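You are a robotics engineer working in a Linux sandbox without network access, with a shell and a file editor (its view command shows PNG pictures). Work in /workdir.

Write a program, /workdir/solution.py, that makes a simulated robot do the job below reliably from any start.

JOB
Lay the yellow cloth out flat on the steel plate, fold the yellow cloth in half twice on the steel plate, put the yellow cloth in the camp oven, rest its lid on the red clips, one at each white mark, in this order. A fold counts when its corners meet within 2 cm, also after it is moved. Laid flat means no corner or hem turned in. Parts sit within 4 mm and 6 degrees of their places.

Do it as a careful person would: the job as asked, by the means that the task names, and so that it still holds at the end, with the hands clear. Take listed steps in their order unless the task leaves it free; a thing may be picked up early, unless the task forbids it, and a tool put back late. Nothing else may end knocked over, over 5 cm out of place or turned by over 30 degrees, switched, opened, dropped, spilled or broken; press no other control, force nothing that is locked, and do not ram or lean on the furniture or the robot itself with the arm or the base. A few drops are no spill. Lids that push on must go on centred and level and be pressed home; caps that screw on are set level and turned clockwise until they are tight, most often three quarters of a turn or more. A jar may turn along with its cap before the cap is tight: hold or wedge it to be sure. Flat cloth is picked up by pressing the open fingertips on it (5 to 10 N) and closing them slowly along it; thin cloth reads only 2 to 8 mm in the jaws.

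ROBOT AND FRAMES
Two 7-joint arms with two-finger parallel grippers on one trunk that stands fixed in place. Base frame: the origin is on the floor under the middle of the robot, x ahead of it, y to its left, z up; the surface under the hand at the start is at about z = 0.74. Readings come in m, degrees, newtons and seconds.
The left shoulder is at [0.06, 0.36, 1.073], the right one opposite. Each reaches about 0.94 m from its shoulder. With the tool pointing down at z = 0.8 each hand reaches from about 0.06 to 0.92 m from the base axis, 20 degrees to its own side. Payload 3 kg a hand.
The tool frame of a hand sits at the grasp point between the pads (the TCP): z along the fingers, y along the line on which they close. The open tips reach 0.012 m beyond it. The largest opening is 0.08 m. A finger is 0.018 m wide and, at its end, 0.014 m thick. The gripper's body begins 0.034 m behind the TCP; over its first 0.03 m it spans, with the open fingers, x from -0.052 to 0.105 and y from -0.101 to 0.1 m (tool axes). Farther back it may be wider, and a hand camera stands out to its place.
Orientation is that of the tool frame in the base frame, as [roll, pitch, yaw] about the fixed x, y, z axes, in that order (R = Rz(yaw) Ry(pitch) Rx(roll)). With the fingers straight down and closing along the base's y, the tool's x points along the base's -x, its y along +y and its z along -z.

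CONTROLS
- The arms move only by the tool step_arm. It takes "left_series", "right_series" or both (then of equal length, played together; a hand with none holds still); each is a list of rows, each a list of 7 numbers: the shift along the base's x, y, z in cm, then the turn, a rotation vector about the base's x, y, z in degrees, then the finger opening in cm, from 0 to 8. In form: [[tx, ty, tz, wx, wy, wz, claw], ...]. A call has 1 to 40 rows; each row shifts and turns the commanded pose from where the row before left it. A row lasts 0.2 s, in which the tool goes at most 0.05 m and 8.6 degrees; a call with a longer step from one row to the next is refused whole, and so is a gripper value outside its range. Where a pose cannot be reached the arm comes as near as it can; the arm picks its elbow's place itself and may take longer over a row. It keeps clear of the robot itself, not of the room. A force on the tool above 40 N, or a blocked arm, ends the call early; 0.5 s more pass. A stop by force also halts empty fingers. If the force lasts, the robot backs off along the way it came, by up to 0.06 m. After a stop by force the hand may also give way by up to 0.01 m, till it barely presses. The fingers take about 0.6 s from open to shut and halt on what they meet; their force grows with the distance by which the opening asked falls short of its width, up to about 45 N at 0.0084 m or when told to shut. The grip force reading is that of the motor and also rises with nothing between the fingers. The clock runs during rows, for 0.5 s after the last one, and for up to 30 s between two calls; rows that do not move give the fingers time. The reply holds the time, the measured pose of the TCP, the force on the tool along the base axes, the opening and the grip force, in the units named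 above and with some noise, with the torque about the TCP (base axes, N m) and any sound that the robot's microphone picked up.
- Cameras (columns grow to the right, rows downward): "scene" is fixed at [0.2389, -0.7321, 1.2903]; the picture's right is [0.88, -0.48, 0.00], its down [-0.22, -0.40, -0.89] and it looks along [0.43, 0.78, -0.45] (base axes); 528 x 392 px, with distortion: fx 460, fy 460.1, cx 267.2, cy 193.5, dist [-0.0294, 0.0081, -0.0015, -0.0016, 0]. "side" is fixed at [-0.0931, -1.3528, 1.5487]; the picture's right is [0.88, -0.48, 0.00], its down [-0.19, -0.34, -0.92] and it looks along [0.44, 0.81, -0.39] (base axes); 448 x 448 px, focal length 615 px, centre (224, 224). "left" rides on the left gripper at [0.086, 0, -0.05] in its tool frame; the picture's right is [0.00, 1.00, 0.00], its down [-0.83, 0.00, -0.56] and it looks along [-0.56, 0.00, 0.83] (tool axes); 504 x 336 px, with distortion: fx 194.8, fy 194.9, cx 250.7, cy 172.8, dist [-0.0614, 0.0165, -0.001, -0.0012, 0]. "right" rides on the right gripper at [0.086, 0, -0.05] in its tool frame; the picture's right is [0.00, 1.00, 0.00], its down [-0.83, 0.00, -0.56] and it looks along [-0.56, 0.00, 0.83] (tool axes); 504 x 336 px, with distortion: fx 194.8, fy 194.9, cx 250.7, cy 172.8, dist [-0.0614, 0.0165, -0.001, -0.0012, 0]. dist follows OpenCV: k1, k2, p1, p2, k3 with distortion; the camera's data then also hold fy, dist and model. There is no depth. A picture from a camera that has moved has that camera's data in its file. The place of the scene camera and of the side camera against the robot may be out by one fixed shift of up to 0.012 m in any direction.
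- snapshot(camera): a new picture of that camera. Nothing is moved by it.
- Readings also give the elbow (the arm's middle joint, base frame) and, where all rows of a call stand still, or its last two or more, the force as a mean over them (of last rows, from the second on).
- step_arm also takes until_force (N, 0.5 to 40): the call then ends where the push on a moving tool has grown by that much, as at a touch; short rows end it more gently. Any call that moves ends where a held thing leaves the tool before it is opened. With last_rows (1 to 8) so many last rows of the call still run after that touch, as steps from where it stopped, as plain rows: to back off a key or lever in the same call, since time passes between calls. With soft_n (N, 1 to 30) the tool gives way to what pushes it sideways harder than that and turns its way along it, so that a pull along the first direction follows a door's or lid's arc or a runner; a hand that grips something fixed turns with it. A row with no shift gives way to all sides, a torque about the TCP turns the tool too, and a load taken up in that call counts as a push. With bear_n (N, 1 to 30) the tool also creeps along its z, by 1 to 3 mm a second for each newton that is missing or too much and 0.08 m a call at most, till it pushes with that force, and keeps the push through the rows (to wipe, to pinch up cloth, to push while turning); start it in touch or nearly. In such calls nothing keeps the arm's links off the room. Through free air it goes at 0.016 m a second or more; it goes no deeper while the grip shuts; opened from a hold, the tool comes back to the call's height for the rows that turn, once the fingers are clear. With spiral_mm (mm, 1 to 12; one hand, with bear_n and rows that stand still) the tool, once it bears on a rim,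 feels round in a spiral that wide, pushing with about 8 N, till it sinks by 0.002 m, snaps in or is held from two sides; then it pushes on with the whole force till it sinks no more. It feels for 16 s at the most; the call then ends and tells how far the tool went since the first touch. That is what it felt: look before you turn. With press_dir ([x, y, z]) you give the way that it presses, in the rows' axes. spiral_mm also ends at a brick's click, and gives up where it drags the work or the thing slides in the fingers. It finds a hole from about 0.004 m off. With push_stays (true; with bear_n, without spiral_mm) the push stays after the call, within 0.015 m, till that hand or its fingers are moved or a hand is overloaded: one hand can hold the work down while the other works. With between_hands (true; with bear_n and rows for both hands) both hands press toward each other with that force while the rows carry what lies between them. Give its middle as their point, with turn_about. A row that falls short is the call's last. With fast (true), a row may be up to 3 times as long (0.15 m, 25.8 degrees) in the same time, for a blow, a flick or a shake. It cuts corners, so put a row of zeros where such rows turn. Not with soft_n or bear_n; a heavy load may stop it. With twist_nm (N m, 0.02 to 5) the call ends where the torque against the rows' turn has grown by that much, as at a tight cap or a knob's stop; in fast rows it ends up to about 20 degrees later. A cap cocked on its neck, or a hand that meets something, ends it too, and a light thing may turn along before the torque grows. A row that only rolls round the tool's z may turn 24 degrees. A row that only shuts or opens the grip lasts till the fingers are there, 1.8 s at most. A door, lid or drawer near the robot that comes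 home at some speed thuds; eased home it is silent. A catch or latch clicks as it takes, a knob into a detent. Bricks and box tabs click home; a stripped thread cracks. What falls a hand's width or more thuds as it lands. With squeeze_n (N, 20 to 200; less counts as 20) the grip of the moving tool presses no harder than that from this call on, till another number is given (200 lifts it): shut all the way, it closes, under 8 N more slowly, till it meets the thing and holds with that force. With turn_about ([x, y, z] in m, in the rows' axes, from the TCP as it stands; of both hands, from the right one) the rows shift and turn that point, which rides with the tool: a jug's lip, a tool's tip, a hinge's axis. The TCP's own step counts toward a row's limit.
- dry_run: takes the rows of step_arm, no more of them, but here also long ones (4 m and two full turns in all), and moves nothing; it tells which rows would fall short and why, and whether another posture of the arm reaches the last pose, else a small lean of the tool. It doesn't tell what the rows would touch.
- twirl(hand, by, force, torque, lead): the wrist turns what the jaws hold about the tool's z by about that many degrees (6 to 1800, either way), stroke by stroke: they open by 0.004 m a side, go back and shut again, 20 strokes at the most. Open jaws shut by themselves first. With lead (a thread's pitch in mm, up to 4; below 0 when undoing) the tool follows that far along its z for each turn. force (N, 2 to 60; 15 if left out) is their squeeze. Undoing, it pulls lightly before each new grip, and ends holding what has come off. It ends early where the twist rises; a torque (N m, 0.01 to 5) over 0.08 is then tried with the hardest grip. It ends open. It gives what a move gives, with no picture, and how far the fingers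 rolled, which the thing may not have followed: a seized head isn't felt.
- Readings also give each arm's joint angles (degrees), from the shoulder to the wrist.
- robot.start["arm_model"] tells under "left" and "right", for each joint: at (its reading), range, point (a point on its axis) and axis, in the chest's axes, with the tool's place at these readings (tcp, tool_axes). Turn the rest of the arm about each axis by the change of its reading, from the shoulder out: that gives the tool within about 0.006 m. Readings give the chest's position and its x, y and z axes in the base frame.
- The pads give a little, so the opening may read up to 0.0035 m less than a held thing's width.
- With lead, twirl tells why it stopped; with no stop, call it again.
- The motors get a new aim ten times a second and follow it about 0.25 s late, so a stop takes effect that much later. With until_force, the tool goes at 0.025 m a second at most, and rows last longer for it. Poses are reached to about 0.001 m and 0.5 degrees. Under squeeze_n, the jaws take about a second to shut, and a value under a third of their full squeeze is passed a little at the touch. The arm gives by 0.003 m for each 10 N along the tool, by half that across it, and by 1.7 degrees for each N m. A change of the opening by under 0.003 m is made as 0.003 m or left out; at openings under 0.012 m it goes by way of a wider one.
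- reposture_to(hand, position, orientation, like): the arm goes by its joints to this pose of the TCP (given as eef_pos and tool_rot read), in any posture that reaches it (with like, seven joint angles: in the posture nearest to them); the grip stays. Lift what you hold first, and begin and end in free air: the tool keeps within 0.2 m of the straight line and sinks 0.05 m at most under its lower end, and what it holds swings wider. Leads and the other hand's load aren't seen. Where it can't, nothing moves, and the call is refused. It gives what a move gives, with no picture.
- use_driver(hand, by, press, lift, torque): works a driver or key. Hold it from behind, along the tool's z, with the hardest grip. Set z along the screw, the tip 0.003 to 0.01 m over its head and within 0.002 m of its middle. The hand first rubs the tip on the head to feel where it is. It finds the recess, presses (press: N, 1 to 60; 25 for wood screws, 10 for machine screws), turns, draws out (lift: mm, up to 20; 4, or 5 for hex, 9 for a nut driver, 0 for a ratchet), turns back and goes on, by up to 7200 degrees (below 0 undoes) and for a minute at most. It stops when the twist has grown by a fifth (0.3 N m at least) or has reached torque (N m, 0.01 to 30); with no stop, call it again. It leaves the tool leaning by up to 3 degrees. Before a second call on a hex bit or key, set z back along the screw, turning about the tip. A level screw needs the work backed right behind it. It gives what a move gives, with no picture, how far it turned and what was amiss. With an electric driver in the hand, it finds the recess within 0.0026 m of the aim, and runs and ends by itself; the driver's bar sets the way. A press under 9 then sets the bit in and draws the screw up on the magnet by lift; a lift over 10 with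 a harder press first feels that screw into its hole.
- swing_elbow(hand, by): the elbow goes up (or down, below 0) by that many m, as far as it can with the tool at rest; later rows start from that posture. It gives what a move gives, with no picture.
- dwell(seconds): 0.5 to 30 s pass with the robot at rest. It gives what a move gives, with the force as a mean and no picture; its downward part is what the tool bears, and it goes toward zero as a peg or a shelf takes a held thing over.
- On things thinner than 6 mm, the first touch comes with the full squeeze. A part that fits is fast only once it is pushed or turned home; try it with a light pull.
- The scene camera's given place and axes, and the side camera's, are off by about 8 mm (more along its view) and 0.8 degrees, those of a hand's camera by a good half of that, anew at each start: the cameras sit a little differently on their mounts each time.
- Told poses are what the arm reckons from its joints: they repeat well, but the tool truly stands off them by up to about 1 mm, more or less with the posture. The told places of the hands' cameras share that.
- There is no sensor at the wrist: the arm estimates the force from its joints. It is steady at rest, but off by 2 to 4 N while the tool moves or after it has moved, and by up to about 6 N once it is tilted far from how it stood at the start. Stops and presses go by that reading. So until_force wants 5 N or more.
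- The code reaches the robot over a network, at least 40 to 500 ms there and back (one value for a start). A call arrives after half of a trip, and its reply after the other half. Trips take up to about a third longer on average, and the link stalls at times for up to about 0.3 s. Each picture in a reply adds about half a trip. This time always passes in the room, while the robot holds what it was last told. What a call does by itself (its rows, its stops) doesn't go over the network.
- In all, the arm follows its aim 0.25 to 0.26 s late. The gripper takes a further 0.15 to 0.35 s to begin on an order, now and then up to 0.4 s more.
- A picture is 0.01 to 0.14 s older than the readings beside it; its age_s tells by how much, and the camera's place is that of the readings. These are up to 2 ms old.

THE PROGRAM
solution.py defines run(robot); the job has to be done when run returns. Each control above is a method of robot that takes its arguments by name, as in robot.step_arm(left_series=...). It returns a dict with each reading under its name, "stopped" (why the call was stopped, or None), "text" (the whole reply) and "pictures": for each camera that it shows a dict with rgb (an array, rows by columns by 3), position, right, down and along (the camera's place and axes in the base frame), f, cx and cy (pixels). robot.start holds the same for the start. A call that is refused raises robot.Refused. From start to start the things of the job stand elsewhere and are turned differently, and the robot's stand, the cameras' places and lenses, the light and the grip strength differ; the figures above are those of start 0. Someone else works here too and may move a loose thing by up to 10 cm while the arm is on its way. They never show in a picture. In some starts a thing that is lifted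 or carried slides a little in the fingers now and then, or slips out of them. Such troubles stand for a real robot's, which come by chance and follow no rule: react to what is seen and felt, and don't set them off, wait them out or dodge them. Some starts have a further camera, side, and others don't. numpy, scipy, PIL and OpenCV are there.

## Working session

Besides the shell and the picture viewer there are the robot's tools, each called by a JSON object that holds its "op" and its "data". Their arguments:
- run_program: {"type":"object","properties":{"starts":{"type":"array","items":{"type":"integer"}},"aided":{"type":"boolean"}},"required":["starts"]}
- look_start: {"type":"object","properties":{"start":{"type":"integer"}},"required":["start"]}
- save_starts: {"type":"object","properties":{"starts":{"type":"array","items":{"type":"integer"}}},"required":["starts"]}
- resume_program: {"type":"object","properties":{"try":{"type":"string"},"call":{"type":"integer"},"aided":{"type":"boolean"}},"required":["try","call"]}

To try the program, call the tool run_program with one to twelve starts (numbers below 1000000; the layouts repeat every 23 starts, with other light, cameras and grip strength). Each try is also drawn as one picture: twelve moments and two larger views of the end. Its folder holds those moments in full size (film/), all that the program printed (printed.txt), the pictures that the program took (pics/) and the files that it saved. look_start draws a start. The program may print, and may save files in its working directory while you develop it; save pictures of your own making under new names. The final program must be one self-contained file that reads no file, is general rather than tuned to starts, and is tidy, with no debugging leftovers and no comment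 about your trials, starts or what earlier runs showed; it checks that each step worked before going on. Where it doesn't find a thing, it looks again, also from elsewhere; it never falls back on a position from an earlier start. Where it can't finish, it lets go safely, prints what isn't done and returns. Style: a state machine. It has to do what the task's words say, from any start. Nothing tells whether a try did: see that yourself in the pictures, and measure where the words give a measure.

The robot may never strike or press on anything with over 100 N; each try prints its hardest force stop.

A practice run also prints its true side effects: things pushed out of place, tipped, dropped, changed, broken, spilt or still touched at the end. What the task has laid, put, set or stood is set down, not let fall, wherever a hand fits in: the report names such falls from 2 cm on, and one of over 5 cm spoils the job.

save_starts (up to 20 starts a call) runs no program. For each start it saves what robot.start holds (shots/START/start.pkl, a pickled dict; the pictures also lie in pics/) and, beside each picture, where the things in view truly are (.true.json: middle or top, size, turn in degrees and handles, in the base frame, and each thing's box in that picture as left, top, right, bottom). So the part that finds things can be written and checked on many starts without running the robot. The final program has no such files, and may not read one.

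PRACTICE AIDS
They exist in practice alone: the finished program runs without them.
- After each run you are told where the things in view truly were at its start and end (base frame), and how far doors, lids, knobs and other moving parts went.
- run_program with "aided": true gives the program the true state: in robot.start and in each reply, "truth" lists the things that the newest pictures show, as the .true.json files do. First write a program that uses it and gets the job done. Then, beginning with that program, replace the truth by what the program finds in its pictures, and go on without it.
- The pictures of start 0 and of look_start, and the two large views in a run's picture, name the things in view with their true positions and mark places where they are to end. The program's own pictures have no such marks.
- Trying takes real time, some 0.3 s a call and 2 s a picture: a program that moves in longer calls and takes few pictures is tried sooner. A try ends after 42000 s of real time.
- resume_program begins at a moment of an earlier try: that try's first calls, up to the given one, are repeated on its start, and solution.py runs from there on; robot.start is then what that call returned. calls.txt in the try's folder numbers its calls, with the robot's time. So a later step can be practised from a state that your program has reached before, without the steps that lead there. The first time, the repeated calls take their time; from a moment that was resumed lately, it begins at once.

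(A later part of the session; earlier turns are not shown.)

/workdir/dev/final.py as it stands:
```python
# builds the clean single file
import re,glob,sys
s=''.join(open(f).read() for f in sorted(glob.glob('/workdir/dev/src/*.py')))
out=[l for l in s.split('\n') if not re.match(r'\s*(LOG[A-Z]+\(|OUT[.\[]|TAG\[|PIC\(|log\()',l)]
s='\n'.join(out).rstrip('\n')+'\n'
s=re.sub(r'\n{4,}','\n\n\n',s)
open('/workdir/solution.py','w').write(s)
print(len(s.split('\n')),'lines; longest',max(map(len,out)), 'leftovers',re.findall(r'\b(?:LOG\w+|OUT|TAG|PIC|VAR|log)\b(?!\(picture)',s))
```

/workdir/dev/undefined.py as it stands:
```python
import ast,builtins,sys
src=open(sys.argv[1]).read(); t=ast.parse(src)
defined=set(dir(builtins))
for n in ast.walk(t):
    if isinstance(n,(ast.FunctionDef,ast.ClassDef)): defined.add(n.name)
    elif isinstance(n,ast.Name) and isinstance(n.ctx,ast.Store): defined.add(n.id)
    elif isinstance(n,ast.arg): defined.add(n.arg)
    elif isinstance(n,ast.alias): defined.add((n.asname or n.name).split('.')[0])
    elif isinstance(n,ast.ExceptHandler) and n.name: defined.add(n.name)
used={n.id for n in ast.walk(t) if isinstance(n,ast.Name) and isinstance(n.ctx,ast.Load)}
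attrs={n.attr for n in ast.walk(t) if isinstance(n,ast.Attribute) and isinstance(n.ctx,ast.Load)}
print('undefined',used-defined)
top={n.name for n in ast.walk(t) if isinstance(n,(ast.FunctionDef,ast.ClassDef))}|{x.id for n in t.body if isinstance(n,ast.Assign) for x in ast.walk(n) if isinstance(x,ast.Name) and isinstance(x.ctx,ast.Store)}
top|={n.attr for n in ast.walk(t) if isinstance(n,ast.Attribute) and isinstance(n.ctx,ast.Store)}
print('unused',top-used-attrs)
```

```bash
cd /workdir/dev; cat src/80_job.py
```

```text
# ---------------------------------------------------------------- the job

# Poses (x, y, z, yaw, lean) from which each hand looks over the table, with its camera turned to several sides
SURVEY = {'left': [(0.66, 0.40, 1.00, 0, -10), (0.70, 0.12, 0.96, 0, -20), (0.72, 0.10, 0.92, -90, 0), (0.74, 0.24, 0.97, -179, -20)],
          'right': [(0.66, -0.22, 1.00, 0, -10), (0.68, 0.03, 0.96, 0, -10), (0.70, 0.05, 0.92, 90, 0), (0.66, -0.02, 0.97, 179, -25)]}
# Places (u, v) beside the plate over which a hand searches its own half of the table
VANTAGES = ((0.08, 0.35), (-0.05, 0.47), (0.12, 0.15), (-0.08, 0.2), (0.0, 0.0))
HANDY = 0.755                   # the oven's distance from the right shoulder at which all of its rim is in easy reach
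FLAT_HOME = (-0.012, 0.03)      # the flat cloth's place on the plate
IRON_HOME = (-0.052, 0.055)     # and where the left hand reaches all of its corners
TURNTABLE = (-0.04, 0.045)      # and where it can be turned right round
STEPS = ('lay the cloth out flat', 'fold it once', 'fold it again', 'put it in the oven', 'set the clips', 'rest the lid on them')
# How often a state may be entered, if not the usual number of times
USUAL_LIMIT = 10
LIMITS = dict(survey=3, find_things=6, inspect=250, spread=120, smooth=50, hang=25, unfold=25, check_corners=40, iron=30,
              offer_end=40, offer=30, check_clips=50, take_clip=14, set_clip=25, check_clip=25, find_clip=30, stand_clip=50)
MOST_KNOCKS = 6                 # unforeseen stops by force after which the job is given up


class Job:
    """The state machine. Each state is a method that does one thing and returns the next state."""

    def __init__(self, robot):
        self.arms = Arms(robot)
        self.troubles = (Trouble, robot.Refused, ValueError, IndexError, cv2.error)    # the last three from unreadable pictures
        self.plate = self.laundry = self.fitter = self.gleaner = self.views = None
        self.done = 0               # how many of the STEPS
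        self.visits = Counter()
        self.cloth = self.box = self.cloth_place = self.depth = self.offered = None
        self.last_lay = None        # how the cloth came to lie: 'drawn', 'out', 'smoothed', 'curled' or 'folded'
        self.misses = self.slides = self.draws = self.fumbles = 0
        self.raised, self.ironed = [], np.zeros(4)
        self.oven = self.oven_yaw = self.clips_place = self.lid_place = None
        self.oven_drawn = False
        self.grip = self.mark = self.seat = None
        self.stray = None           # where a clip that is on neither rail nor rim was last

    def run(self):
        state = self.survey
        while state and self.visits[state.__name__] < LIMITS.get(state.__name__, USUAL_LIMIT) and self.arms.knocks < MOST_KNOCKS:
            self.visits[state.__name__] += 1
            try:
                TAG[0] = state.__name__
                state = state()
            except self.troubles as trouble:
                LOGFAIL(state)
                print(f'{state.__name__}: {trouble}')
                state = self.recovery(state)
        self.finish()

    def recovery(self, state):
        """The state from which to go on after trouble in this one."""
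        if self.laundry is None:
            return self.survey
        if state == self.find_things:
            return state
        if self.done < 4:
            self.laundry.put_down()
            return self.inspect
        if self.done > 4:
            return self.rescue_lid
        if self.gleaner.has_clip():
            return self.park_clip
        with suppress(Trouble):
            self.arms.work(('right',), [SPAN] * 2)
        if self.stray is None and state in (self.take_clip, self.set_clip, self.check_clip, self.park_clip):
            self.stray = self.arms.tcp('right')[:2]
        return self.check_clip if state == self.set_clip and self.seat is not None else self.check_clips

    def finish(self):
        """Set down whatever is still held, take the hands away and tell how far the job got."""
        if self.laundry:
            with suppress(Trouble):
                if self.done < 4:
                    self.laundry.put_down()
                elif self.done > 4:
                    self.park_lid()
                elif self.gleaner.has_clip():
                    self.park_clip()
            with suppress(Trouble):
                self.arms.rise(HANDS, self.plate.z + 0.19)
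                self.arms.move({hand: self.laundry.aside(hand) for hand in HANDS})
        print('Not done: ' + ', '.join(STEPS[self.done:]) if self.done < len(STEPS) else 'The job is done.')

    # ---- finding things

    def tour(self):
        """Views of the table from both hands."""
        arms, views = self.arms, {hand: [] for hand in HANDS}
        arms.rise(HANDS, SURFACE_Z + 0.15)
        park = {hand: Pose(np.array([0.55, 0.05 + 0.3 * SIDE[hand], 1.0]), tool(0), 8) for hand in HANDS}
        (arms.travel if self.plate else arms.move)(park)
        for hand in HANDS[::-1]:
            for x, y, z, yaw, lean in SURVEY[hand]:
                arms.move({hand: Pose((x, y, z), tool(yaw, lean))}, {hand: Pose()})
                views[hand].append(arms.look(hand))
            arms.move({hand: park[hand]})
        return views

    def search(self, see, hands, last):
        """What see(hand, place) finds at its last known place, or else from one vantage after another."""
        tries = [] if last is None else [(min(hands, key=lambda hand: length(last - SHOULDER[hand])), last)]
        for hand, place in tries + [(hand, self.plate.point(u, v * SIDE[hand])) for hand in hands for u, v in VANTAGES]:
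            other = HANDS[hand == 'left']
            if length(self.arms.tcp(other) - self.laundry.aside(other).place) > 0.03:
                self.arms.rise((other,), self.plate.z + 0.19)
                self.arms.move({other: self.laundry.aside(other)})
            with suppress(Trouble):
                return see(hand, place)
        raise Trouble('it is not to be found')

    def see_oven(self, back=0.055):
        centre, yaw = (self.oven.centre, self.oven.yaw) if self.oven else (None, None)
        self.oven, view = self.search(lambda _, place: self.fitter.see_oven(place, yaw, back), ('right',), centre)
        self.gleaner.oven = self.oven
        if self.oven_yaw is None:
            self.oven_yaw = self.oven.yaw
        return view

    def spot_cloth(self, views):
        sights = []
        for view in views['left'] + views['right']:
            with suppress(Trouble):
                sights.append(Cloth(view, self.plate.point(0.08, 0), 0.62, self.plate))
        if not sights:
            raise Trouble('the cloth is not on the table')
        self.cloth_place = max(sights, key=lambda cloth: (cloth.whole, cloth.area)).centre

    def spot_rail(self, views):
        """The clips that stand on their rail."""
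        clips = max((find_rail_clips(view, self.plate.centre, self.plate.z) for view in views), key=len)
        clips = [clip for clip in clips if length(clip.place - self.oven.centre) > RIM]
        if not clips:
            raise Unseen('no clip is in sight')
        self.clips_place = np.median([clip.place for clip in clips], 0)
        return clips

    def survey(self):
        views = self.tour()
        self.arms.mounts, plate = calibrate(views, find_plate(views['left'] + views['right']))
        plate.brink = find_brink(views['left'] + views['right'], plate)
        self.plate, self.views = plate, views
        self.laundry, self.fitter = Laundry(self.arms, plate), Fitter(self.arms, plate)
        self.gleaner = Gleaner(self.fitter, plate)
        return self.find_things

    def find_things(self):
        views, self.views = self.views or self.tour(), None
        self.spot_cloth(views)
        self.see_oven()
        clips = np.array([clip.place for clip in self.spot_rail(views['right'])])
        self.gleaner.rail = fit_line(clips)
        self.laundry.obstacles = [(self.oven.centre, RIM + 0.025)] + [(place, 0.035) for place in clips]
        return self.inspect

    # ---- the cloth

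    def neat(self, long, short, corner_play):
        """Whether the folded cloth is a clean rectangle of this size; a little more passes each time it has been refolded."""
        slack = 0.7 + 0.3 * self.visits['fold_once']
        return self.box.fits(long, short, 0.006 * slack, corner_play * slack)

    def inspect(self):
        """Look at the cloth and choose what it needs next."""
        plate, laundry = self.plate, self.laundry
        try:
            self.cloth = laundry.see(self.cloth_place)
            if not self.cloth.whole:
                self.cloth = laundry.see(self.cloth.centre)
        except Unseen:
            return self.find_things
        self.box = box = self.cloth.box()
        on_plate = np.abs(plate.local(self.cloth.centre)).max() < plate.half.min() - 0.02
        self.cloth_place = None if on_plate else self.cloth.centre
        LOGBOX(self)
        if self.done >= 2 and self.cloth.overhangs:
            return self.draw_in
        if self.done >= 2 and self.neat(CLOTH / 2 + 0.004, CLOTH / 2 + 0.004, 0.0065) and box.size.sum() < CLOTH + 0.013:
            self.done, self.depth = 3, box.size[0]
            return self.offer if self.oven_drawn else self.draw_oven
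        if self.done >= 2 and box.size.max() < 0.65 * CLOTH:
            return self.reopen
        if self.done in (1, 2) and self.neat(CLOTH + 0.002, CLOTH / 2, 0.0047):
            self.done, self.depth = 2, box.size.max() - 0.004
            return self.reopen if self.fumbles >= 3 else self.offer_end if box.size[0] > box.size[1] else self.turn_strip
        self.done, share = 0, self.cloth.area / CLOTH ** 2
        if not on_plate:
            return self.hang
        if self.last_lay != 'curled' and box.fits(CLOTH, CLOTH, 0.0125, 0.025):
            home = length(box.centre - plate.point(*FLAT_HOME)) < 0.02 and abs(wrap(box.yaw - plate.yaw, 90)) < 5
            return self.check_corners if home else self.smooth
        if self.last_lay == 'out' and share > 0.85:
            return self.smooth
        return self.unfold if self.last_lay in ('drawn', 'out') and share < 0.57 else self.spread

    def hang(self):
        """Draw the cloth out by one point."""
        def fit(grip):
            u = self.plate.local(grip[0])[0]
            return length(grip[0] - SHOULDER['left']) < PLUMB_REACH and u > self.plate.brink + 0.03

        grips = sorted(self.cloth.single_grips(), key=fit, reverse=True)
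        self.last_lay, self.slides, self.draws, self.misses = None, 0, 0, self.misses + 1
        OUT.append('h')
        self.laundry.hang_by_one(*grips[(self.misses - 1) % len(grips)])
        self.misses, self.cloth_place = 0, None
        return self.inspect

    def unfold(self):
        """Lift the top layer by its middle, so that a doubled cloth falls open."""
        self.last_lay, self.slides, self.draws = None, 0, 0
        OUT.append('unfold')
        self.laundry.hang_by_one(self.cloth.centre, unit(self.plate.yaw))
        return self.inspect

    def reopen(self):
        """Take a badly folded cloth by the near end of its first crease and draw it out."""
        box, k = self.box, 2 if self.laundry.side > 0 else 1
        self.done, self.last_lay, self.slides, self.draws = 0, 'drawn', 0, 0
        OUT.append('R')
        self.laundry.hang_by_one(box.corner(k) - 0.04 * box.diagonal(k), unit(box.yaw))
        return self.inspect

    def spread(self):
        """Take the best hem with both hands and spread the cloth from it; if need be, first slide that hem toward the robot.

        A flap that runs across the held hem stays as it is, so a whole hem is best; and a
        hem at the side is preferred where the near one has brought no gain.
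        """
        laundry, cloth = self.laundry, self.cloth
        stuck = not self.slides and (self.last_lay == 'smoothed' or self.draws >= 2)

        def askew(grips):
            return wrap(self.plate.yaw - 15 - grips.yaw)

        def worth(grips):
            return (grips.worth + 0.12 * grips.whole + 0.085 * (stuck and 50 < abs(askew(grips)) < 130)
                    + 0.03 * laundry.can_take(grips) - (0.0006 if self.slides else 0.00025) * abs(askew(grips)))

        grips = max((grips for grips in cloth.hem_grips() if self.slides < 4 or laundry.can_take(grips)), key=worth, default=None)
        if grips is None:
            return self.hang
        if not laundry.can_take(grips):
            way = laundry.way_to_take(cloth, grips) if abs(askew(grips)) < 65 else None
            shift, turn = way or (self.plate.point(*TURNTABLE) - cloth.centre, askew(grips))
            self.slides += 1
            OUT.append('s%.0f' % turn)
            laundry.slide(cloth.centre, cloth.centre + shift, turn)
            return self.inspect
        last, self.last_lay, self.slides = self.last_lay, None, 0
        self.ironed = np.zeros(4)
        spacing = laundry.take_hem(grips)
        if last not in ('smoothed', 'curled') and spacing > (0.125 if last == 'drawn' else 0.155):
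            laundry.lay_out(spacing, grips.overhang(spacing))
            self.last_lay, self.draws = 'out', 0
        else:
            laundry.draw_over_edge(spacing, grips.overhang(spacing))
            self.last_lay, self.draws = 'drawn', self.draws + 1
        OUT.append(self.last_lay[0] + '%.0f' % (1000 * spacing))
        return self.inspect

    def smooth(self):
        """Slide the cloth to its place on the plate; going away from the robot, this also turns out what is tucked under."""
        plate, box = self.plate, self.box
        u = max(FLAT_HOME[0], plate.local(box.centre)[0] + 0.045) if self.last_lay == 'out' else FLAT_HOME[0]
        goal, turn = plate.point(u, FLAT_HOME[1]), wrap(plate.yaw - box.yaw, 90)
        lead = 0.025 * unit(heading(goal - box.centre))
        self.last_lay = 'smoothed'
        OUT.append('sm')
        self.laundry.slide(box.centre + lead, goal + spin(UP, turn)[:2, :2] @ lead, turn)
        return self.inspect

    def check_corners(self):
        """The cloth is flat if no corner stands up or is turned in."""
        heights, gaps = self.laundry.corner_heights(self.box), self.box.corner_gaps
        LOGEARS(self, heights, gaps)
        self.raised = [k for k in range(4) if (heights[k] > 0.009 or gaps[k] > 0.007) and not self.ironed[k]
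                       or heights[k] > 0.014 and self.ironed[k] < 2]
        if self.raised:
            return self.iron
        if heights.max() > 0.016 or gaps.max() > 0.0095:
            self.last_lay = 'curled'
            return self.spread
        self.laundry.side = -1 if heights[2] > max(heights[1], 0.002) + 0.003 else 1    # the more curled near corner ends lowest
        self.done = 1
        return self.fold_once

    def iron(self):
        box = self.box
        if any(length(box.corner(k) - SHOULDER['left']) > 0.86 for k in self.raised):
            goal = self.plate.point(*IRON_HOME)
            self.laundry.slide(box.centre, goal, 0)
            box.centre = goal
        for k in self.raised:
            self.ironed[k] += 1
            self.laundry.iron(box.corner(k), box.diagonal(k))
        return self.inspect

    def fold_once(self):
        self.last_lay, self.fumbles = 'folded', 0
        self.laundry.fold_square(self.box)
        return self.inspect

    def turn_strip(self):
        """Turn the cloth, folded once, so that one end of this strip points to the robot."""
        OUT.append('t')
        turn = self.plate.yaw - 90 * self.laundry.side - self.box.yaw
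        self.laundry.slide(self.box.centre, self.plate.point(TURNTABLE[0], STRIP_LANE), turn)
        return self.inspect

    def draw_in(self):
        """Slide the folded cloth away from the table's edge."""
        OUT.append('in')
        self.laundry.slide(self.cloth.centre, self.cloth.centre + 0.05 * unit(self.plate.yaw), 0)
        return self.inspect

    def stands_out(self, goal):
        """If the folded cloth stands out so far over the table's edge: how it lies. Else it is slid there."""
        plate, box, depth = self.plate, self.box, self.depth
        u, v = plate.local(box.centre)
        overhang, turn = plate.brink + depth - u - box.size[0] / 2, box.yaw - plate.yaw
        if abs(overhang - goal) < 0.0035 and abs(turn) < 0.4 / depth and abs(v - STRIP_LANE) < 0.012:
            return overhang, v - np.radians(turn) * (u - plate.brink), turn
        OUT.append('o')
        self.laundry.slide(box.centre, plate.point(u + overhang - goal, STRIP_LANE), -turn)
        self.box = self.laundry.see().box()
        return None

    def offer_end(self):
        self.offered = self.stands_out(STRIP_END)
        return self.fold_again if self.offered else self.offer_end

    def fold_again(self):
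        LOGSTRIP(self)
        self.fumbles += 1
        self.laundry.take_end(*self.offered)
        self.laundry.fold_strip(self.offered[1])
        return self.inspect

    def offer(self):
        self.offered = self.stands_out(STACK_END)
        return self.stow if self.offered else self.offer

    def stow(self):
        self.see_oven()
        if not self.oven_is_handy(0.035 if self.laundry.side > 0 else 0.014):
            return self.draw_oven
        self.laundry.take_overhang(self.offered[1])
        self.laundry.lay_in(self.oven)
        return self.check_stowed

    def check_stowed(self):
        """The cloth has to lie on the oven's floor as the square that it was; else it is taken out again."""
        view = self.see_oven(back=0)
        self.cloth = Cloth(view, self.oven.centre, 0.16, self.plate, self.plate.z + OVEN_FLOOR + 0.003)
        self.box = self.cloth.box()
        LOGBOX(self)
        if self.neat(CLOTH / 2, CLOTH / 2, 0.0065) and length(self.box.centre - self.oven.centre) < 0.04:
            self.done = 4
            return self.check_clips
        self.done, self.last_lay, self.cloth_place = 0, None, None
        self.laundry.take_out(self.oven)
        return self.inspect

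    # ---- the oven and the clips

    def oven_draw(self):
        """The shift toward the right arm and the turn that bring the far marks within easy reach."""
        arm = self.oven.centre - SHOULDER['right']
        turned = wrap(self.oven.yaw - self.oven_yaw, 180)
        turn = np.clip(wrap(heading(arm) + 34 - self.oven.yaw, 72), np.clip(-25 - turned, -20, 0), 0)
        shift = np.clip(max(length(arm) - HANDY, 0.1 * np.radians(-turn)), 0, max(0.04, length(arm) - HANDY - 0.02))
        return -shift * unit(heading(arm)), turn

    def oven_is_handy(self, spare):
        return length(self.oven.centre - SHOULDER['right']) < HANDY + spare and self.oven_draw()[1] > -7

    def draw_oven(self):
        """Draw the oven a little toward the right arm, if the far marks are not in easy reach."""
        self.see_oven()
        oven, (shift, turn) = self.oven, self.oven_draw()
        if length(shift) > 0.008:
            self.fitter.draw_oven(oven, shift, turn)
            self.oven = Oven(oven.centre + shift, oven.yaw + turn)
            self.see_oven()
        self.oven_drawn = True
        return self.inspect if self.done < 4 else self.check_clips

    def check_clips(self):
        """Look which marks still lack a clip, and choose the farthest."""
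        view = self.see_oven()
        oven = self.oven
        seen = find_clips(view, oven.centre, RIM + 0.03, self.plate.z + RIM_TOP + CLIP_BACK)
        taken = np.array([any(length(clip.place - place) < 0.02 for clip in seen) for place in ring(oven.centre, RIM, oven.marks)])
        self.gleaner.taken = taken
        if taken.all():
            self.done = 5
            return self.fetch_lid
        self.mark = max(oven.marks[~taken], key=lambda mark: unit(mark)[0])
        if unit(self.mark)[0] > 0 and not self.oven_is_handy(0.035):
            return self.draw_oven
        return self.take_clip if self.stray is None else self.find_clip

    def take_clip(self):
        fitter, z = self.fitter, self.plate.z + RAIL_TOP

        def see(hand, place):
            return self.spot_rail([fitter.look_down(hand, place, z + 0.175, opening=8)])

        clip = min(self.search(see, ('right',), self.clips_place), key=lambda clip: clip.place[1])
        return self.lift_clip(clip, z, wrap(clip.yaw + 90, 180))

    def lift_clip(self, clip, seat, toward):
        self.grip = self.fitter.take_clip(self.fitter.see_clip(clip.place, seat + CLIP_BACK, toward), seat, toward)
        self.stray = self.seat = None
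        return self.set_clip

    def set_clip(self):
        self.seat = self.fitter.see_mark(self.oven, self.mark)
        self.fitter.set_clip(self.seat, self.plate.z + RIM_TOP, self.fitter.facing(self.oven, self.mark), self.grip)
        return self.check_clip

    def check_clip(self):
        """A clip that is off its mark or askew is set anew."""
        z, toward = self.plate.z + RIM_TOP, self.fitter.facing(self.oven, self.mark)
        clip = self.fitter.see_clip(self.seat, z + CLIP_BACK, toward)
        OUT.append('/%.1f' % (1000 * length(clip.place - self.seat)))
        if length(clip.place - self.seat) > 0.003 or np.abs(clip.size - CLIP).max() > 0.003:
            return self.lift_clip(clip, z, toward)
        self.stray = None
        return self.check_clips

    def park_clip(self):
        self.gleaner.set_down(-30)
        self.stray = self.gleaner.bench
        return self.check_clips

    def find_clip(self):
        """Look for a loose clip and bring it to the bench."""
        gleaner, last, self.stray = self.gleaner, self.stray, None
        clip, floor = gleaner.find(last)
        LOGSTRAY(self, clip, floor)
        self.stray = clip.place
        if floor == self.plate.z + RIM_TOP:
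            return self.lift_clip(clip, floor, self.fitter.facing(self.oven, heading(clip.place - self.oven.centre)))
        if gleaner.on_bench(clip):
            return self.stand_clip
        grip = gleaner.grip(clip, floor)
        if grip:
            gleaner.take(grip[0])
            gleaner.set_down(grip[1])
            self.stray = gleaner.bench
            return self.stand_clip
        if length(clip.place - self.oven.centre) > RIM:
            raise Trouble('the hand has no room at the loose clip')
        OUT.append('rake')
        gleaner.rake(clip, (-1) ** self.visits['find_clip'])
        return self.find_clip

    def stand_clip(self):
        """Turn the clip on the bench over till it stands on its legs."""
        clip, across, mouth = self.gleaner.attitude(self.stray)
        self.stray = clip.place
        if mouth[2] < -0.5:
            return self.lift_clip(clip, self.plate.z + CLIP_LEG, wrap(clip.yaw + 90, 180))
        if not self.gleaner.on_bench(clip):
            return self.find_clip
        self.gleaner.turn_over(clip, heading(mouth) if mouth[2] < 0.5 else 100 + wrap(heading(across) - 100, 180))
        self.stray = self.gleaner.bench
        return self.stand_clip

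    # ---- the lid

    def handover(self):
        """A free place on the plate that both hands reach."""
        def cost(place):
            crowding = max(0.0, RIM + LID + 0.04 - length(place - self.oven.centre))
            return 10 * crowding + 10 * max(0.0, length(place - SHOULDER['right']) - PLUMB_REACH + 0.01) + length(place - self.plate.centre)

        return min((self.plate.point(u, v) for u, v in product(np.arange(-0.15, 0, 0.01), np.arange(-0.03, 0.12, 0.01))), key=cost)

    def fetch_lid(self):
        """Bring the lid within reach of the right hand."""
        fitter, z = self.fitter, self.plate.z

        def see(hand, place):
            lid = fitter.see_lid(hand, place, z)
            if length(lid.centre - self.oven.centre) < RIM:
                raise Unseen('this is the oven and not its lid')
            return lid

        lid = self.search(see, HANDS, self.lid_place)
        self.lid_place, goal = lid.centre, self.handover()
        if length(lid.centre - SHOULDER['right']) < PLUMB_REACH + 0.005:
            return self.rest_lid
        if length(lid.centre - SHOULDER['left']) > PLUMB_REACH + 0.005:
            way = np.linspace(lid.centre, goal if length(lid.centre - SHOULDER['left']) < 0.92 else SHOULDER['left'], 200)
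            self.lid_place = next((place for place in way if length(place - SHOULDER['left']) < PLUMB_REACH - 0.008), goal)
            fitter.draw_lid(lid, self.lid_place)
            return self.fetch_lid
        self.move_lid('left', lid, Lid(goal, self.plate.yaw + 90, z))
        return self.rest_lid

    def move_lid(self, hand, lid, goal):
        try:
            self.fitter.take_lid(hand, lid)
            short = self.fitter.carry_lid(hand, goal)
            OUT.append('dz%.0f' % (1000 * short))
            if abs(short) > 0.0045:
                raise Trouble('the lid does not come down on its seat')
        finally:
            self.lid_place = self.arms.tcp(hand)[:2]
        self.fitter.leave_lid(hand)

    def rest_lid(self):
        self.see_oven(back=0)
        lid = self.fitter.see_lid('right', self.lid_place, self.plate.z)
        if length(lid.centre - SHOULDER['right']) > PLUMB_REACH + 0.005:
            return self.fetch_lid
        self.move_lid('right', lid, Lid(self.oven.centre, self.oven.yaw, self.plate.z + LID_SEAT))
        return self.check_lid

    def check_lid(self):
        seat = Lid(self.oven.centre, self.oven.yaw, self.plate.z + LID_SEAT)
        lid = self.fitter.see_lid('right', seat.centre, seat.z)
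        LOGLID(self, lid, seat)
        if length(lid.centre - seat.centre) > 0.003 or abs(wrap(lid.yaw - seat.yaw, 180)) > 4:
            self.move_lid('right', lid, seat)
            return self.check_lid
        self.done = 6
        return None

    def park_lid(self):
        """Set the lid down on the plate, if a hand holds it."""
        for hand in filter(self.arms.holds, HANDS):
            self.lid_place = self.handover()
            self.fitter.carry_lid(hand, Lid(self.lid_place, self.plate.yaw + 90, self.plate.z))
            self.fitter.leave_lid(hand)

    def rescue_lid(self):
        """After trouble with the lid: set it down on the plate, wherever it is, and check the clips again."""
        arms, fitter, z = self.arms, self.fitter, self.plate.z
        free = Lid(self.handover(), self.plate.yaw + 90, z)
        self.park_lid()
        arms.work(HANDS, [5, 5])
        arms.rise(HANDS, z + 0.19)
        if self.lid_place is not None and length(self.lid_place - self.oven.centre) < RIM / 2:
            place, self.lid_place = self.lid_place, None
            self.move_lid('right', fitter.see_lid('right', place, z + LID_SEAT + 0.004), free)
        self.done = 4
        return self.check_clips


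def run(robot):
    Job(robot).run()
```

```bash
cd /workdir/dev; cp ../solution.py /tmp/prev_solution.py; python3 final.py; python3 undefined.py ../solution.py; diff -q /tmp/prev_solution.py ../solution.py; grep -n "open(\|truth\|OUT\|TAG\|LOG" ../solution.py | head; head -40 ../solution.py
```

```text
2272 lines; longest 142 leftovers ['log']
undefined set()
unused {'__init__'}
1743:VANTAGES = ((0.08, 0.35), (-0.05, 0.47), (0.12, 0.15), (-0.08, 0.2), (0.0, 0.0))
1837:        for hand, place in tries + [(hand, self.plate.point(u, v * SIDE[hand])) for hand in hands for u, v in VANTAGES]:
1947:    def reopen(self):
"""Store a camp oven: spread and fold the cloth, put it in the oven, set the clips, rest the lid on them.

The job is a state machine (class Job). Everything is found in the pictures of the two hand
cameras, which are first calibrated on the edges of the steel plate. Lengths are in metres,
angles in degrees, finger openings in centimetres, all in the base frame.
"""
from collections import Counter
from contextlib import suppress
from dataclasses import dataclass
from itertools import permutations, product

import cv2
import numpy as np
from scipy import ndimage
from scipy.optimize import least_squares
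from scipy.spatial.transform import Rotation

HANDS = ('left', 'right')
SIDE = {'left': 1, 'right': -1}
SHOULDER = {hand: np.array([0.06, 0.36 * SIDE[hand]]) for hand in HANDS}
SHOULDER_Z = 1.073
SURFACE_Z = 0.74                # rough height of the table, refined by the calibration
PLUMB_REACH = 0.78              # from a shoulder, with the fingers straight down
TIP = 0.012                     # fingertips beyond the TCP
UP = np.array([0.0, 0.0, 1.0])


class Trouble(Exception):
    """A step did not work out."""


class Slipped(Trouble):
    """A hand lost what it held."""


class Unseen(Trouble):
    """A thing is not in the picture."""


class Unreachable(Trouble):
```

{"op": "run_program", "data": {"starts": [400,401,402,403,404,405,406,407,408,409,410,411], "aided": false}}

```text
start 400: the program ran to its end; ended at 1860 s after 1009 calls; force stops 0; side effects: none; picture: runs/175_start400/film.png
truly, at the start (base frame, m): yellow cloth middle [0.676, 0.537, 0.759], its own corners [[0.672, 0.545, 0.741], [0.682, 0.451, 0.746], [0.697, 0.455, 0.763], [0.602, 0.611, 0.741]], 29% lying open; steel plate top [0.765, 0.085, 0.74], turned -90.0 degrees; oven top [0.806, -0.208, 0.766], turned -90.0 degrees; camp oven middle [0.806, -0.208, 0.786], turned -90.0 degrees; rim clip middle [0.608, -0.117, 0.76], turned -93.0 degrees; rim clip middle [0.605, -0.171, 0.76], turned -93.0 degrees; rim clip middle [0.602, -0.225, 0.76], turned -93.0 degrees; rim clip middle [0.599, -0.279, 0.76], turned -93.0 degrees; rim clip middle [0.596, -0.333, 0.76], turned -93.0 degrees; camp oven lid middle [0.945, 0.444, 0.766], turned -86.0 degrees; clip board middle [0.602, -0.225, 0.752], turned -93.0 degrees
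truly, at the end (base frame, m): yellow cloth middle [0.789, -0.227, 0.771], its own corners [[0.766, -0.316, 0.773], [0.755, -0.308, 0.776], [0.751, -0.309, 0.778], [0.761, -0.312, 0.772]], 27% lying open; steel plate top [0.765, 0.085, 0.74], turned -90.0 degrees; camp oven middle [0.794, -0.216, 0.786], turned -100.0 degrees; rim clip middle [0.667, -0.234, 0.827], turned -81.0 degrees; rim clip middle [0.738, -0.102, 0.827], turned -155.0 degrees; rim clip middle [0.771, -0.342, 0.827], turned 170.0 degrees; rim clip middle [0.887, -0.129, 0.827], turned -45.0 degrees; rim clip middle [0.906, -0.278, 0.827], turned -118.0 degrees; camp oven lid middle [0.795, -0.216, 0.855], turned -100.0 degrees; clip board middle [0.602, -0.225, 0.752], turned -93.0 degrees
spread: a hand lost its hold
spread: the cloth is not in the fingers
The job is done.

start 401: the program ran to its end; ended at 997 s after 555 calls; force stops 0; side effects: none; picture: runs/175_start401/film.png
truly, at the start (base frame, m): yellow cloth middle [0.676, 0.537, 0.759], its own corners [[0.672, 0.545, 0.741], [0.682, 0.451, 0.746], [0.697, 0.455, 0.763], [0.602, 0.611, 0.741]], 29% lying open; steel plate top [0.765, 0.085, 0.74], turned -90.0 degrees; oven top [0.812, -0.21, 0.766], turned -86.0 degrees; camp oven middle [0.812, -0.21, 0.786], turned -86.0 degrees; rim clip middle [0.613, -0.129, 0.76], turned -90.0 degrees; rim clip middle [0.613, -0.183, 0.76], turned -90.0 degrees; rim clip middle [0.613, -0.237, 0.76], turned -90.0 degrees; rim clip middle [0.613, -0.291, 0.76], turned -90.0 degrees; rim clip middle [0.613, -0.345, 0.76], turned -90.0 degrees; camp oven lid middle [0.922, 0.451, 0.766], turned -77.0 degrees; clip board middle [0.613, -0.237, 0.752], turned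 -90.0 degrees
truly, at the end (base frame, m): yellow cloth middle [0.783, -0.215, 0.77], its own corners [[0.746, -0.301, 0.771], [0.751, -0.3, 0.77], [0.752, -0.302, 0.768], [0.749, -0.301, 0.767]], 27% lying open; steel plate top [0.765, 0.085, 0.74], turned -90.0 degrees; oven top [0.79, -0.214, 0.766], turned -98.0 degrees; camp oven middle [0.79, -0.214, 0.786], turned -98.0 degrees; rim clip middle [0.663, -0.236, 0.827], turned -81.0 degrees; rim clip middle [0.729, -0.102, 0.827], turned -151.0 degrees; rim clip middle [0.772, -0.34, 0.827], turned 172.0 degrees; rim clip middle [0.878, -0.122, 0.827], turned -44.0 degrees; rim clip middle [0.905, -0.269, 0.827], turned -116.0 degrees; camp oven lid middle [0.789, -0.214, 0.855], turned -98.0 degrees; clip board middle [0.613, -0.237, 0.752], turned -90.0 degrees
fetch_lid: a hand lost its hold
The job is done.

start 402: the program ran to its end; ended at 813 s after 539 calls; force stops 0; side effects: none; picture: runs/175_start402/film.png
truly, at the start (base frame, m): yellow cloth middle [0.676, 0.537, 0.759], its own corners [[0.671, 0.546, 0.741], [0.682, 0.451, 0.746], [0.697, 0.456, 0.763], [0.602, 0.611, 0.741]], 29% lying open; steel plate top [0.765, 0.085, 0.74], turned -90.0 degrees; oven top [0.811, -0.261, 0.766], turned -90.0 degrees; camp oven middle [0.811, -0.261, 0.786], turned -90.0 degrees; rim clip middle [0.617, -0.127, 0.76], turned -97.0 degrees; rim clip middle [0.61, -0.181, 0.76], turned -97.0 degrees; rim clip middle [0.603, -0.234, 0.76], turned -97.0 degrees; rim clip middle [0.596, -0.288, 0.76], turned -97.0 degrees; rim clip middle [0.589, -0.341, 0.76], turned -97.0 degrees; camp oven lid middle [0.919, 0.46, 0.766], turned -94.0 degrees; clip board middle [0.603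, -0.234, 0.752], turned -97.0 degrees
truly, at the end (base frame, m): yellow cloth middle [0.795, -0.266, 0.77], its own corners [[0.877, -0.313, 0.767], [0.87, -0.315, 0.769], [0.871, -0.315, 0.77], [0.873, -0.31, 0.774]], 27% lying open; steel plate top [0.765, 0.085, 0.74], turned -90.0 degrees; camp oven middle [0.79, -0.265, 0.786], turned -103.0 degrees; rim clip middle [0.662, -0.278, 0.827], turned -85.0 degrees; rim clip middle [0.74, -0.148, 0.827], turned -156.0 degrees; rim clip middle [0.762, -0.389, 0.827], turned 167.0 degrees; camp oven lid middle [0.791, -0.265, 0.855], turned -102.0 degrees; clip board middle [0.603, -0.234, 0.752], turned -97.0 degrees
The job is done.

start 403: the program ran to its end; ended at 3970 s after 1937 calls; force stops 0; side effects: none; picture: runs/175_start403/film.png
truly, at the start (base frame, m): yellow cloth middle [0.676, 0.537, 0.759], its own corners [[0.672, 0.545, 0.741], [0.682, 0.451, 0.746], [0.697, 0.455, 0.763], [0.602, 0.611, 0.741]], 29% lying open; steel plate top [0.765, 0.085, 0.74], turned -90.0 degrees; oven top [0.817, -0.255, 0.766], turned -98.0 degrees; camp oven middle [0.817, -0.255, 0.786], turned -98.0 degrees; rim clip middle [0.587, -0.128, 0.76], turned -86.0 degrees; rim clip middle [0.591, -0.182, 0.76], turned -86.0 degrees; rim clip middle [0.595, -0.236, 0.76], turned -86.0 degrees; rim clip middle [0.599, -0.289, 0.76], turned -86.0 degrees; rim clip middle [0.603, -0.343, 0.76], turned -86.0 degrees; camp oven lid middle [0.934, 0.462, 0.766], turned -73.0 degrees; clip board middle [0.595, -0.236, 0.752], turned -86.0 degrees
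truly, at the end (base frame, m): yellow cloth middle [0.814, -0.317, 0.771], its own corners [[0.784, -0.404, 0.767], [0.775, -0.388, 0.786], [0.782, -0.402, 0.774], [0.785, -0.404, 0.769]], 27% lying open; steel plate top [0.765, 0.085, 0.74], turned -90.0 degrees; camp oven middle [0.816, -0.312, 0.786], turned -107.0 degrees; rim clip middle [0.688, -0.313, 0.827], turned -89.0 degrees; rim clip middle [0.775, -0.19, 0.827], turned -161.0 degrees; rim clip middle [0.78, -0.433, 0.827], turned 163.0 degrees; rim clip middle [0.918, -0.234, 0.827], turned -53.0 degrees; rim clip middle [0.921, -0.384, 0.827], turned -125.0 degrees; camp oven lid middle [0.816, -0.312, 0.855], turned -107.0 degrees; clip board middle [0.595, -0.236, 0.752], turned -86.0 degrees
spread: the cloth is not in the fingers
spread: the cloth is not in the fingers
spread: a hand lost its hold
spread: a hand lost its hold
hang: the cloth is not in the fingers
spread: a hand lost its hold
hang: a hand lost its hold
hang: too little of the cloth is in the fingers
draw_oven: the fingers met the rim of the oven
The job is done.

start 404: the program ran to its end; ended at 1849 s after 1079 calls; force stops 0; side effects: none; picture: runs/175_start404/film.png
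truly, at the start (base frame, m): yellow cloth middle [0.676, 0.537, 0.759], its own corners [[0.671, 0.546, 0.741], [0.682, 0.451, 0.746], [0.697, 0.456, 0.763], [0.602, 0.611, 0.741]], 29% lying open; steel plate top [0.765, 0.085, 0.74], turned -90.0 degrees; oven top [0.81, -0.257, 0.766], turned -94.0 degrees; camp oven middle [0.81, -0.257, 0.786], turned -94.0 degrees; rim clip middle [0.605, -0.111, 0.76], turned -90.0 degrees; rim clip middle [0.605, -0.165, 0.76], turned -90.0 degrees; rim clip middle [0.605, -0.219, 0.76], turned -90.0 degrees; rim clip middle [0.605, -0.273, 0.76], turned -90.0 degrees; rim clip middle [0.605, -0.327, 0.76], turned -90.0 degrees; camp oven lid middle [0.943, 0.469, 0.766], turned -90.0 degrees; clip board middle [0.605, -0.219, 0.752], turned -90.0 degrees
truly, at the end (base frame, m): yellow cloth middle [0.795, -0.273, 0.77], its own corners [[0.761, -0.36, 0.769], [0.762, -0.36, 0.767], [0.751, -0.352, 0.772], [0.764, -0.36, 0.77]], 27% lying open; steel plate top [0.765, 0.085, 0.74], turned -90.0 degrees; camp oven middle [0.798, -0.263, 0.786], turned -104.0 degrees; rim clip middle [0.67, -0.273, 0.827], turned -87.0 degrees; rim clip middle [0.75, -0.144, 0.827], turned -159.0 degrees; rim clip middle [0.766, -0.386, 0.827], turned 166.0 degrees; rim clip middle [0.898, -0.183, 0.827], turned -51.0 degrees; rim clip middle [0.905, -0.333, 0.827], turned 58.0 degrees; camp oven lid middle [0.799, -0.263, 0.855], turned -104.0 degrees; clip board middle [0.605, -0.219, 0.752], turned -90.0 degrees
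hang: a hand lost its hold
fold_again: the fingers do not hold just the two layers
set_clip: a hand lost its hold
check_clip: the clip is not where it should be
stand_clip: a hand lost its hold
The job is done.

start 405: the program ran to its end; ended at 939 s after 591 calls; force stops 0; side effects: none; picture: runs/175_start405/film.png
truly, at the start (base frame, m): yellow cloth middle [0.676, 0.537, 0.759], its own corners [[0.671, 0.546, 0.741], [0.682, 0.451, 0.746], [0.697, 0.456, 0.763], [0.602, 0.611, 0.741]], 29% lying open; steel plate top [0.765, 0.085, 0.74], turned -90.0 degrees; oven top [0.819, -0.235, 0.766], turned -89.0 degrees; camp oven middle [0.819, -0.235, 0.786], turned -89.0 degrees; rim clip middle [0.623, -0.122, 0.76], turned -93.0 degrees; rim clip middle [0.62, -0.176, 0.76], turned -93.0 degrees; rim clip middle [0.618, -0.23, 0.76], turned -93.0 degrees; rim clip middle [0.615, -0.284, 0.76], turned -93.0 degrees; rim clip middle [0.612, -0.338, 0.76], turned -93.0 degrees; camp oven lid middle [0.929, 0.456, 0.766], turned -92.0 degrees; clip board middle [0.618, -0.23, 0.752], turned -93.0 degrees
truly, at the end (base frame, m): yellow cloth middle [0.797, -0.242, 0.77], its own corners [[0.757, -0.327, 0.771], [0.762, -0.326, 0.77], [0.765, -0.328, 0.769], [0.76, -0.327, 0.767]], 27% lying open; steel plate top [0.765, 0.085, 0.74], turned -90.0 degrees; camp oven middle [0.801, -0.239, 0.786], turned -104.0 degrees; rim clip middle [0.673, -0.25, 0.827], turned -85.0 degrees; rim clip middle [0.752, -0.121, 0.827], turned -156.0 degrees; rim clip middle [0.771, -0.363, 0.827], turned 166.0 degrees; camp oven lid middle [0.802, -0.24, 0.855], turned -103.0 degrees; clip board middle [0.618, -0.23, 0.752], turned -93.0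 degrees
fetch_lid: a hand lost its hold
fetch_lid: a hand lost its hold
The job is done.

start 406: the program ran to its end; ended at 772 s after 363 calls; force stops 6, the hardest at 45 N; side effects: none; picture: runs/175_start406/film.png
truly, at the start (base frame, m): yellow cloth middle [0.676, 0.537, 0.759], its own corners [[0.672, 0.545, 0.741], [0.682, 0.451, 0.746], [0.697, 0.455, 0.763], [0.602, 0.611, 0.741]], 29% lying open; steel plate top [0.765, 0.085, 0.74], turned -90.0 degrees; oven top [0.831, -0.201, 0.766], turned -82.0 degrees; camp oven middle [0.831, -0.201, 0.786], turned -82.0 degrees; rim clip middle [0.615, -0.111, 0.76], turned -86.0 degrees; rim clip middle [0.618, -0.165, 0.76], turned -86.0 degrees; rim clip middle [0.622, -0.218, 0.76], turned -86.0 degrees; rim clip middle [0.626, -0.272, 0.76], turned -86.0 degrees; rim clip middle [0.63, -0.326, 0.76], turned -86.0 degrees; camp oven lid middle [0.917, 0.45, 0.766], turned -80.0 degrees; clip board middle [0.622, -0.218, 0.752], turned -86.0 degrees
truly, at the end (base frame, m): yellow cloth middle [0.795, -0.221, 0.773], its own corners [[0.754, -0.279, 0.774], [0.768, -0.304, 0.77], [0.768, -0.31, 0.768], [0.766, -0.308, 0.767]], 24% lying open; steel plate top [0.765, 0.085, 0.74], turned -90.0 degrees; oven top [0.803, -0.214, 0.766], turned -101.0 degrees; camp oven middle [0.803, -0.214, 0.786], turned -101.0 degrees; rim clip middle [0.615, -0.111, 0.76], turned -86.0 degrees; rim clip middle [0.618, -0.165, 0.76], turned -86.0 degrees; rim clip middle [0.622, -0.218, 0.76], turned -86.0 degrees; rim clip middle [0.626, -0.272, 0.76], turned -86.0 degrees; rim clip middle [0.63, -0.326, 0.76], turned -86.0 degrees; camp oven lid middle [0.917, 0.45, 0.766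], turned -80.0 degrees; clip board middle [0.622, -0.218, 0.752], turned -86.0 degrees
check_stowed: a hand lost its hold
inspect: a move was stopped: stopped in row 2 (right hand): the force on the tool passed its limit at 40 N (the readings are from after the stop); the commanded pose is now the measured one
inspect: a move was stopped: stopped in row 4 (left hand): the force on the tool passed its limit at 40 N (the readings are from after the stop) (hand on the other arm); the commanded pose is now the measured one
inspect: a move was stopped: stopped in row 3 (right hand): the force on the tool passed its limit at 40 N (the readings are from after the stop) (hand on the other arm); the commanded pose is now the measured one
inspect: a move was stopped: stopped in row 2 (right hand): the force on the tool passed its limit at 40 N (the readings are from after the stop); the commanded pose is now the measured one
inspect: a move was stopped: stopped in row 4 (right hand): the force on the tool passed its limit at 45 N (the readings are from after the stop) (hand on the other arm); the commanded pose is now the measured one
inspect: a move was stopped: stopped in row 3 (right hand): the force on the tool passed its limit at 40 N (the readings are from after the stop); the commanded pose is now the measured one
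Not done: lay the cloth out flat, fold it once, fold it again, put it in the oven, set the clips, rest the lid on them

start 407: the program ran to its end; ended at 1128 s after 651 calls; force stops 0; side effects: none; picture: runs/175_start407/film.png
truly, at the start (base frame, m): yellow cloth middle [0.676, 0.537, 0.759], its own corners [[0.672, 0.545, 0.741], [0.682, 0.451, 0.746], [0.697, 0.455, 0.763], [0.602, 0.611, 0.741]], 29% lying open; steel plate top [0.765, 0.085, 0.74], turned -90.0 degrees; oven top [0.821, -0.274, 0.766], turned -89.0 degrees; camp oven middle [0.821, -0.274, 0.786], turned -89.0 degrees; rim clip middle [0.62, -0.116, 0.76], turned -88.0 degrees; rim clip middle [0.622, -0.17, 0.76], turned -88.0 degrees; rim clip middle [0.624, -0.224, 0.76], turned -88.0 degrees; rim clip middle [0.626, -0.278, 0.76], turned -88.0 degrees; rim clip middle [0.628, -0.332, 0.76], turned -88.0 degrees; camp oven lid middle [0.933, 0.465, 0.766], turned -87.0 degrees; clip board middle [0.624, -0.224, 0.752], turned -88.0 degrees
truly, at the end (base frame, m): yellow cloth middle [0.793, -0.278, 0.77], its own corners [[0.755, -0.36, 0.771], [0.775, -0.364, 0.771], [0.761, -0.364, 0.772], [0.759, -0.367, 0.767]], 27% lying open; steel plate top [0.765, 0.085, 0.74], turned -90.0 degrees; camp oven middle [0.796, -0.273, 0.786], turned -102.0 degrees; rim clip middle [0.669, -0.286, 0.827], turned -85.0 degrees; rim clip middle [0.746, -0.156, 0.827], turned -156.0 degrees; rim clip middle [0.771, -0.397, 0.827], turned 168.0 degrees; camp oven lid middle [0.798, -0.273, 0.855], turned -102.0 degrees; clip board middle [0.624, -0.224, 0.752], turned -88.0 degrees
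The job is done.

start 408: the program ran to its end; ended at 2685 s after 1717 calls; force stops 0; side effects: none; picture: runs/175_start408/film.png
truly, at the start (base frame, m): yellow cloth middle [0.676, 0.537, 0.759], its own corners [[0.672, 0.545, 0.741], [0.682, 0.451, 0.746], [0.697, 0.455, 0.763], [0.602, 0.611, 0.741]], 29% lying open; steel plate top [0.765, 0.085, 0.74], turned -90.0 degrees; oven top [0.828, -0.233, 0.766], turned -83.0 degrees; camp oven middle [0.828, -0.233, 0.786], turned -83.0 degrees; rim clip middle [0.603, -0.116, 0.76], turned -84.0 degrees; rim clip middle [0.609, -0.17, 0.76], turned -84.0 degrees; rim clip middle [0.615, -0.223, 0.76], turned -84.0 degrees; rim clip middle [0.621, -0.277, 0.76], turned -84.0 degrees; rim clip middle [0.627, -0.331, 0.76], turned -84.0 degrees; camp oven lid middle [0.952, 0.46, 0.766], turned -106.0 degrees; clip board middle [0.615, -0.223, 0.752], turned -84.0 degrees
truly, at the end (base frame, m): yellow cloth middle [0.795, -0.249, 0.771], its own corners [[0.764, -0.337, 0.767], [0.78, -0.334, 0.77], [0.77, -0.337, 0.775], [0.756, -0.333, 0.774]], 26% lying open; steel plate top [0.765, 0.085, 0.74], turned -90.0 degrees; oven top [0.797, -0.243, 0.766], turned -102.0 degrees; camp oven middle [0.797, -0.243, 0.786], turned -102.0 degrees; rim clip middle [0.669, -0.257, 0.827], turned -85.0 degrees; rim clip middle [0.745, -0.127, 0.827], turned -156.0 degrees; rim clip middle [0.77, -0.368, 0.827], turned 168.0 degrees; camp oven lid middle [0.795, -0.244, 0.855], turned -102.0 degrees; clip board middle [0.615, -0.223, 0.752], turned -84.0 degrees
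fetch_lid: it is not to be found
rest_lid: the lid does not come down on its seat
rest_lid: the lid does not come down on its seat
rescue_lid: a hand lost its hold
rest_lid: a hand lost its hold
The job is done.

start 409: the program ran to its end; ended at 1201 s after 783 calls; force stops 0; side effects: none; picture: runs/175_start409/film.png
truly, at the start (base frame, m): yellow cloth middle [0.676, 0.537, 0.759], its own corners [[0.671, 0.546, 0.741], [0.682, 0.451, 0.746], [0.697, 0.456, 0.763], [0.602, 0.611, 0.741]], 29% lying open; steel plate top [0.765, 0.085, 0.74], turned -90.0 degrees; oven top [0.819, -0.226, 0.766], turned -99.0 degrees; camp oven middle [0.819, -0.226, 0.786], turned -99.0 degrees; rim clip middle [0.599, -0.128, 0.76], turned -90.0 degrees; rim clip middle [0.598, -0.182, 0.76], turned -90.0 degrees; rim clip middle [0.598, -0.236, 0.76], turned -90.0 degrees; rim clip middle [0.598, -0.29, 0.76], turned -90.0 degrees; rim clip middle [0.598, -0.344, 0.76], turned -90.0 degrees; camp oven lid middle [0.933, 0.456, 0.766], turned -83.0 degrees; clip board middle [0.598, -0.236, 0.752], turned -90.0 degrees
truly, at the end (base frame, m): yellow cloth middle [0.809, -0.179, 0.77], its own corners [[0.789, -0.267, 0.768], [0.783, -0.266, 0.77], [0.778, -0.267, 0.774], [0.782, -0.267, 0.767]], 27% lying open; steel plate top [0.765, 0.085, 0.74], turned -90.0 degrees; camp oven middle [0.814, -0.177, 0.786], turned -97.0 degrees; rim clip middle [0.688, -0.199, 0.827], turned -80.0 degrees; rim clip middle [0.753, -0.065, 0.827], turned -151.0 degrees; rim clip middle [0.796, -0.304, 0.827], turned 172.0 degrees; rim clip middle [0.902, -0.085, 0.827], turned -44.0 degrees; rim clip middle [0.93, -0.232, 0.827], turned -115.0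 degrees; camp oven lid middle [0.813, -0.177, 0.855], turned -98.0 degrees; clip board middle [0.598, -0.236, 0.752], turned -90.0 degrees
The job is done.

start 410: the program ran to its end; ended at 916 s after 584 calls; force stops 0; side effects: none; picture: runs/175_start410/film.png
truly, at the start (base frame, m): yellow cloth middle [0.676, 0.537, 0.759], its own corners [[0.672, 0.545, 0.741], [0.682, 0.451, 0.746], [0.697, 0.455, 0.763], [0.602, 0.611, 0.741]], 29% lying open; steel plate top [0.765, 0.085, 0.74], turned -90.0 degrees; oven top [0.843, -0.197, 0.766], turned -85.0 degrees; camp oven middle [0.843, -0.197, 0.786], turned -85.0 degrees; rim clip middle [0.621, -0.13, 0.76], turned -96.0 degrees; rim clip middle [0.615, -0.184, 0.76], turned -96.0 degrees; rim clip middle [0.609, -0.238, 0.76], turned -96.0 degrees; rim clip middle [0.603, -0.291, 0.76], turned -96.0 degrees; rim clip middle [0.597, -0.345, 0.76], turned -96.0 degrees; camp oven lid middle [0.91, 0.46, 0.766], turned -97.0 degrees; clip board middle [0.609, -0.238, 0.752], turned -96.0 degrees
truly, at the end (base frame, m): yellow cloth middle [0.802, -0.22, 0.772], its own corners [[0.77, -0.303, 0.772], [0.781, -0.307, 0.77], [0.78, -0.31, 0.768], [0.779, -0.309, 0.767]], 26% lying open; steel plate top [0.765, 0.085, 0.74], turned -90.0 degrees; oven top [0.807, -0.211, 0.766], turned -100.0 degrees; camp oven middle [0.807, -0.211, 0.786], turned -100.0 degrees; rim clip middle [0.68, -0.23, 0.827], turned -82.0 degrees; rim clip middle [0.75, -0.096, 0.827], turned -153.0 degrees; rim clip middle [0.786, -0.336, 0.827], turned 170.0 degrees; rim clip middle [0.9, -0.123, 0.827], turned -46.0 degrees; camp oven lid middle [0.807, -0.211, 0.855], turned -100.0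 degrees; clip board middle [0.609, -0.238, 0.752], turned -96.0 degrees
rest_lid: the lid does not come down on its seat
The job is done.

start 411: the program ran to its end; ended at 1141 s after 592 calls; force stops 0; side effects: none; picture: runs/175_start411/film.png
truly, at the start (base frame, m): yellow cloth middle [0.676, 0.537, 0.759], its own corners [[0.672, 0.545, 0.741], [0.682, 0.451, 0.746], [0.697, 0.455, 0.763], [0.602, 0.611, 0.741]], 29% lying open; steel plate top [0.765, 0.085, 0.74], turned -90.0 degrees; oven top [0.816, -0.201, 0.766], turned -81.0 degrees; camp oven middle [0.816, -0.201, 0.786], turned -81.0 degrees; rim clip middle [0.605, -0.128, 0.76], turned -89.0 degrees; rim clip middle [0.605, -0.182, 0.76], turned -89.0 degrees; rim clip middle [0.606, -0.236, 0.76], turned -89.0 degrees; rim clip middle [0.607, -0.29, 0.76], turned -89.0 degrees; rim clip middle [0.608, -0.344, 0.76], turned -89.0 degrees; camp oven lid middle [0.924, 0.456, 0.766], turned -86.0 degrees; clip board middle [0.606, -0.236, 0.752], turned -89.0 degrees
truly, at the end (base frame, m): yellow cloth middle [0.782, -0.211, 0.771], its own corners [[0.757, -0.298, 0.77], [0.749, -0.297, 0.772], [0.743, -0.297, 0.773], [0.751, -0.298, 0.767]], 27% lying open; steel plate top [0.765, 0.085, 0.74], turned -90.0 degrees; camp oven middle [0.788, -0.209, 0.786], turned -98.0 degrees; rim clip middle [0.661, -0.23, 0.827], turned -81.0 degrees; rim clip middle [0.728, -0.096, 0.827], turned -152.0 degrees; rim clip middle [0.77, -0.336, 0.827], turned 172.0 degrees; rim clip middle [0.876, -0.117, 0.827], turned -43.0 degrees; rim clip middle [0.903, -0.264, 0.827], turned -117.0 degrees; camp oven lid middle [0.788, -0.21, 0.855], turned -98.0 degrees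; clip board middle [0.606, -0.236, 0.752], turned -89.0 degrees
The job is done.
```

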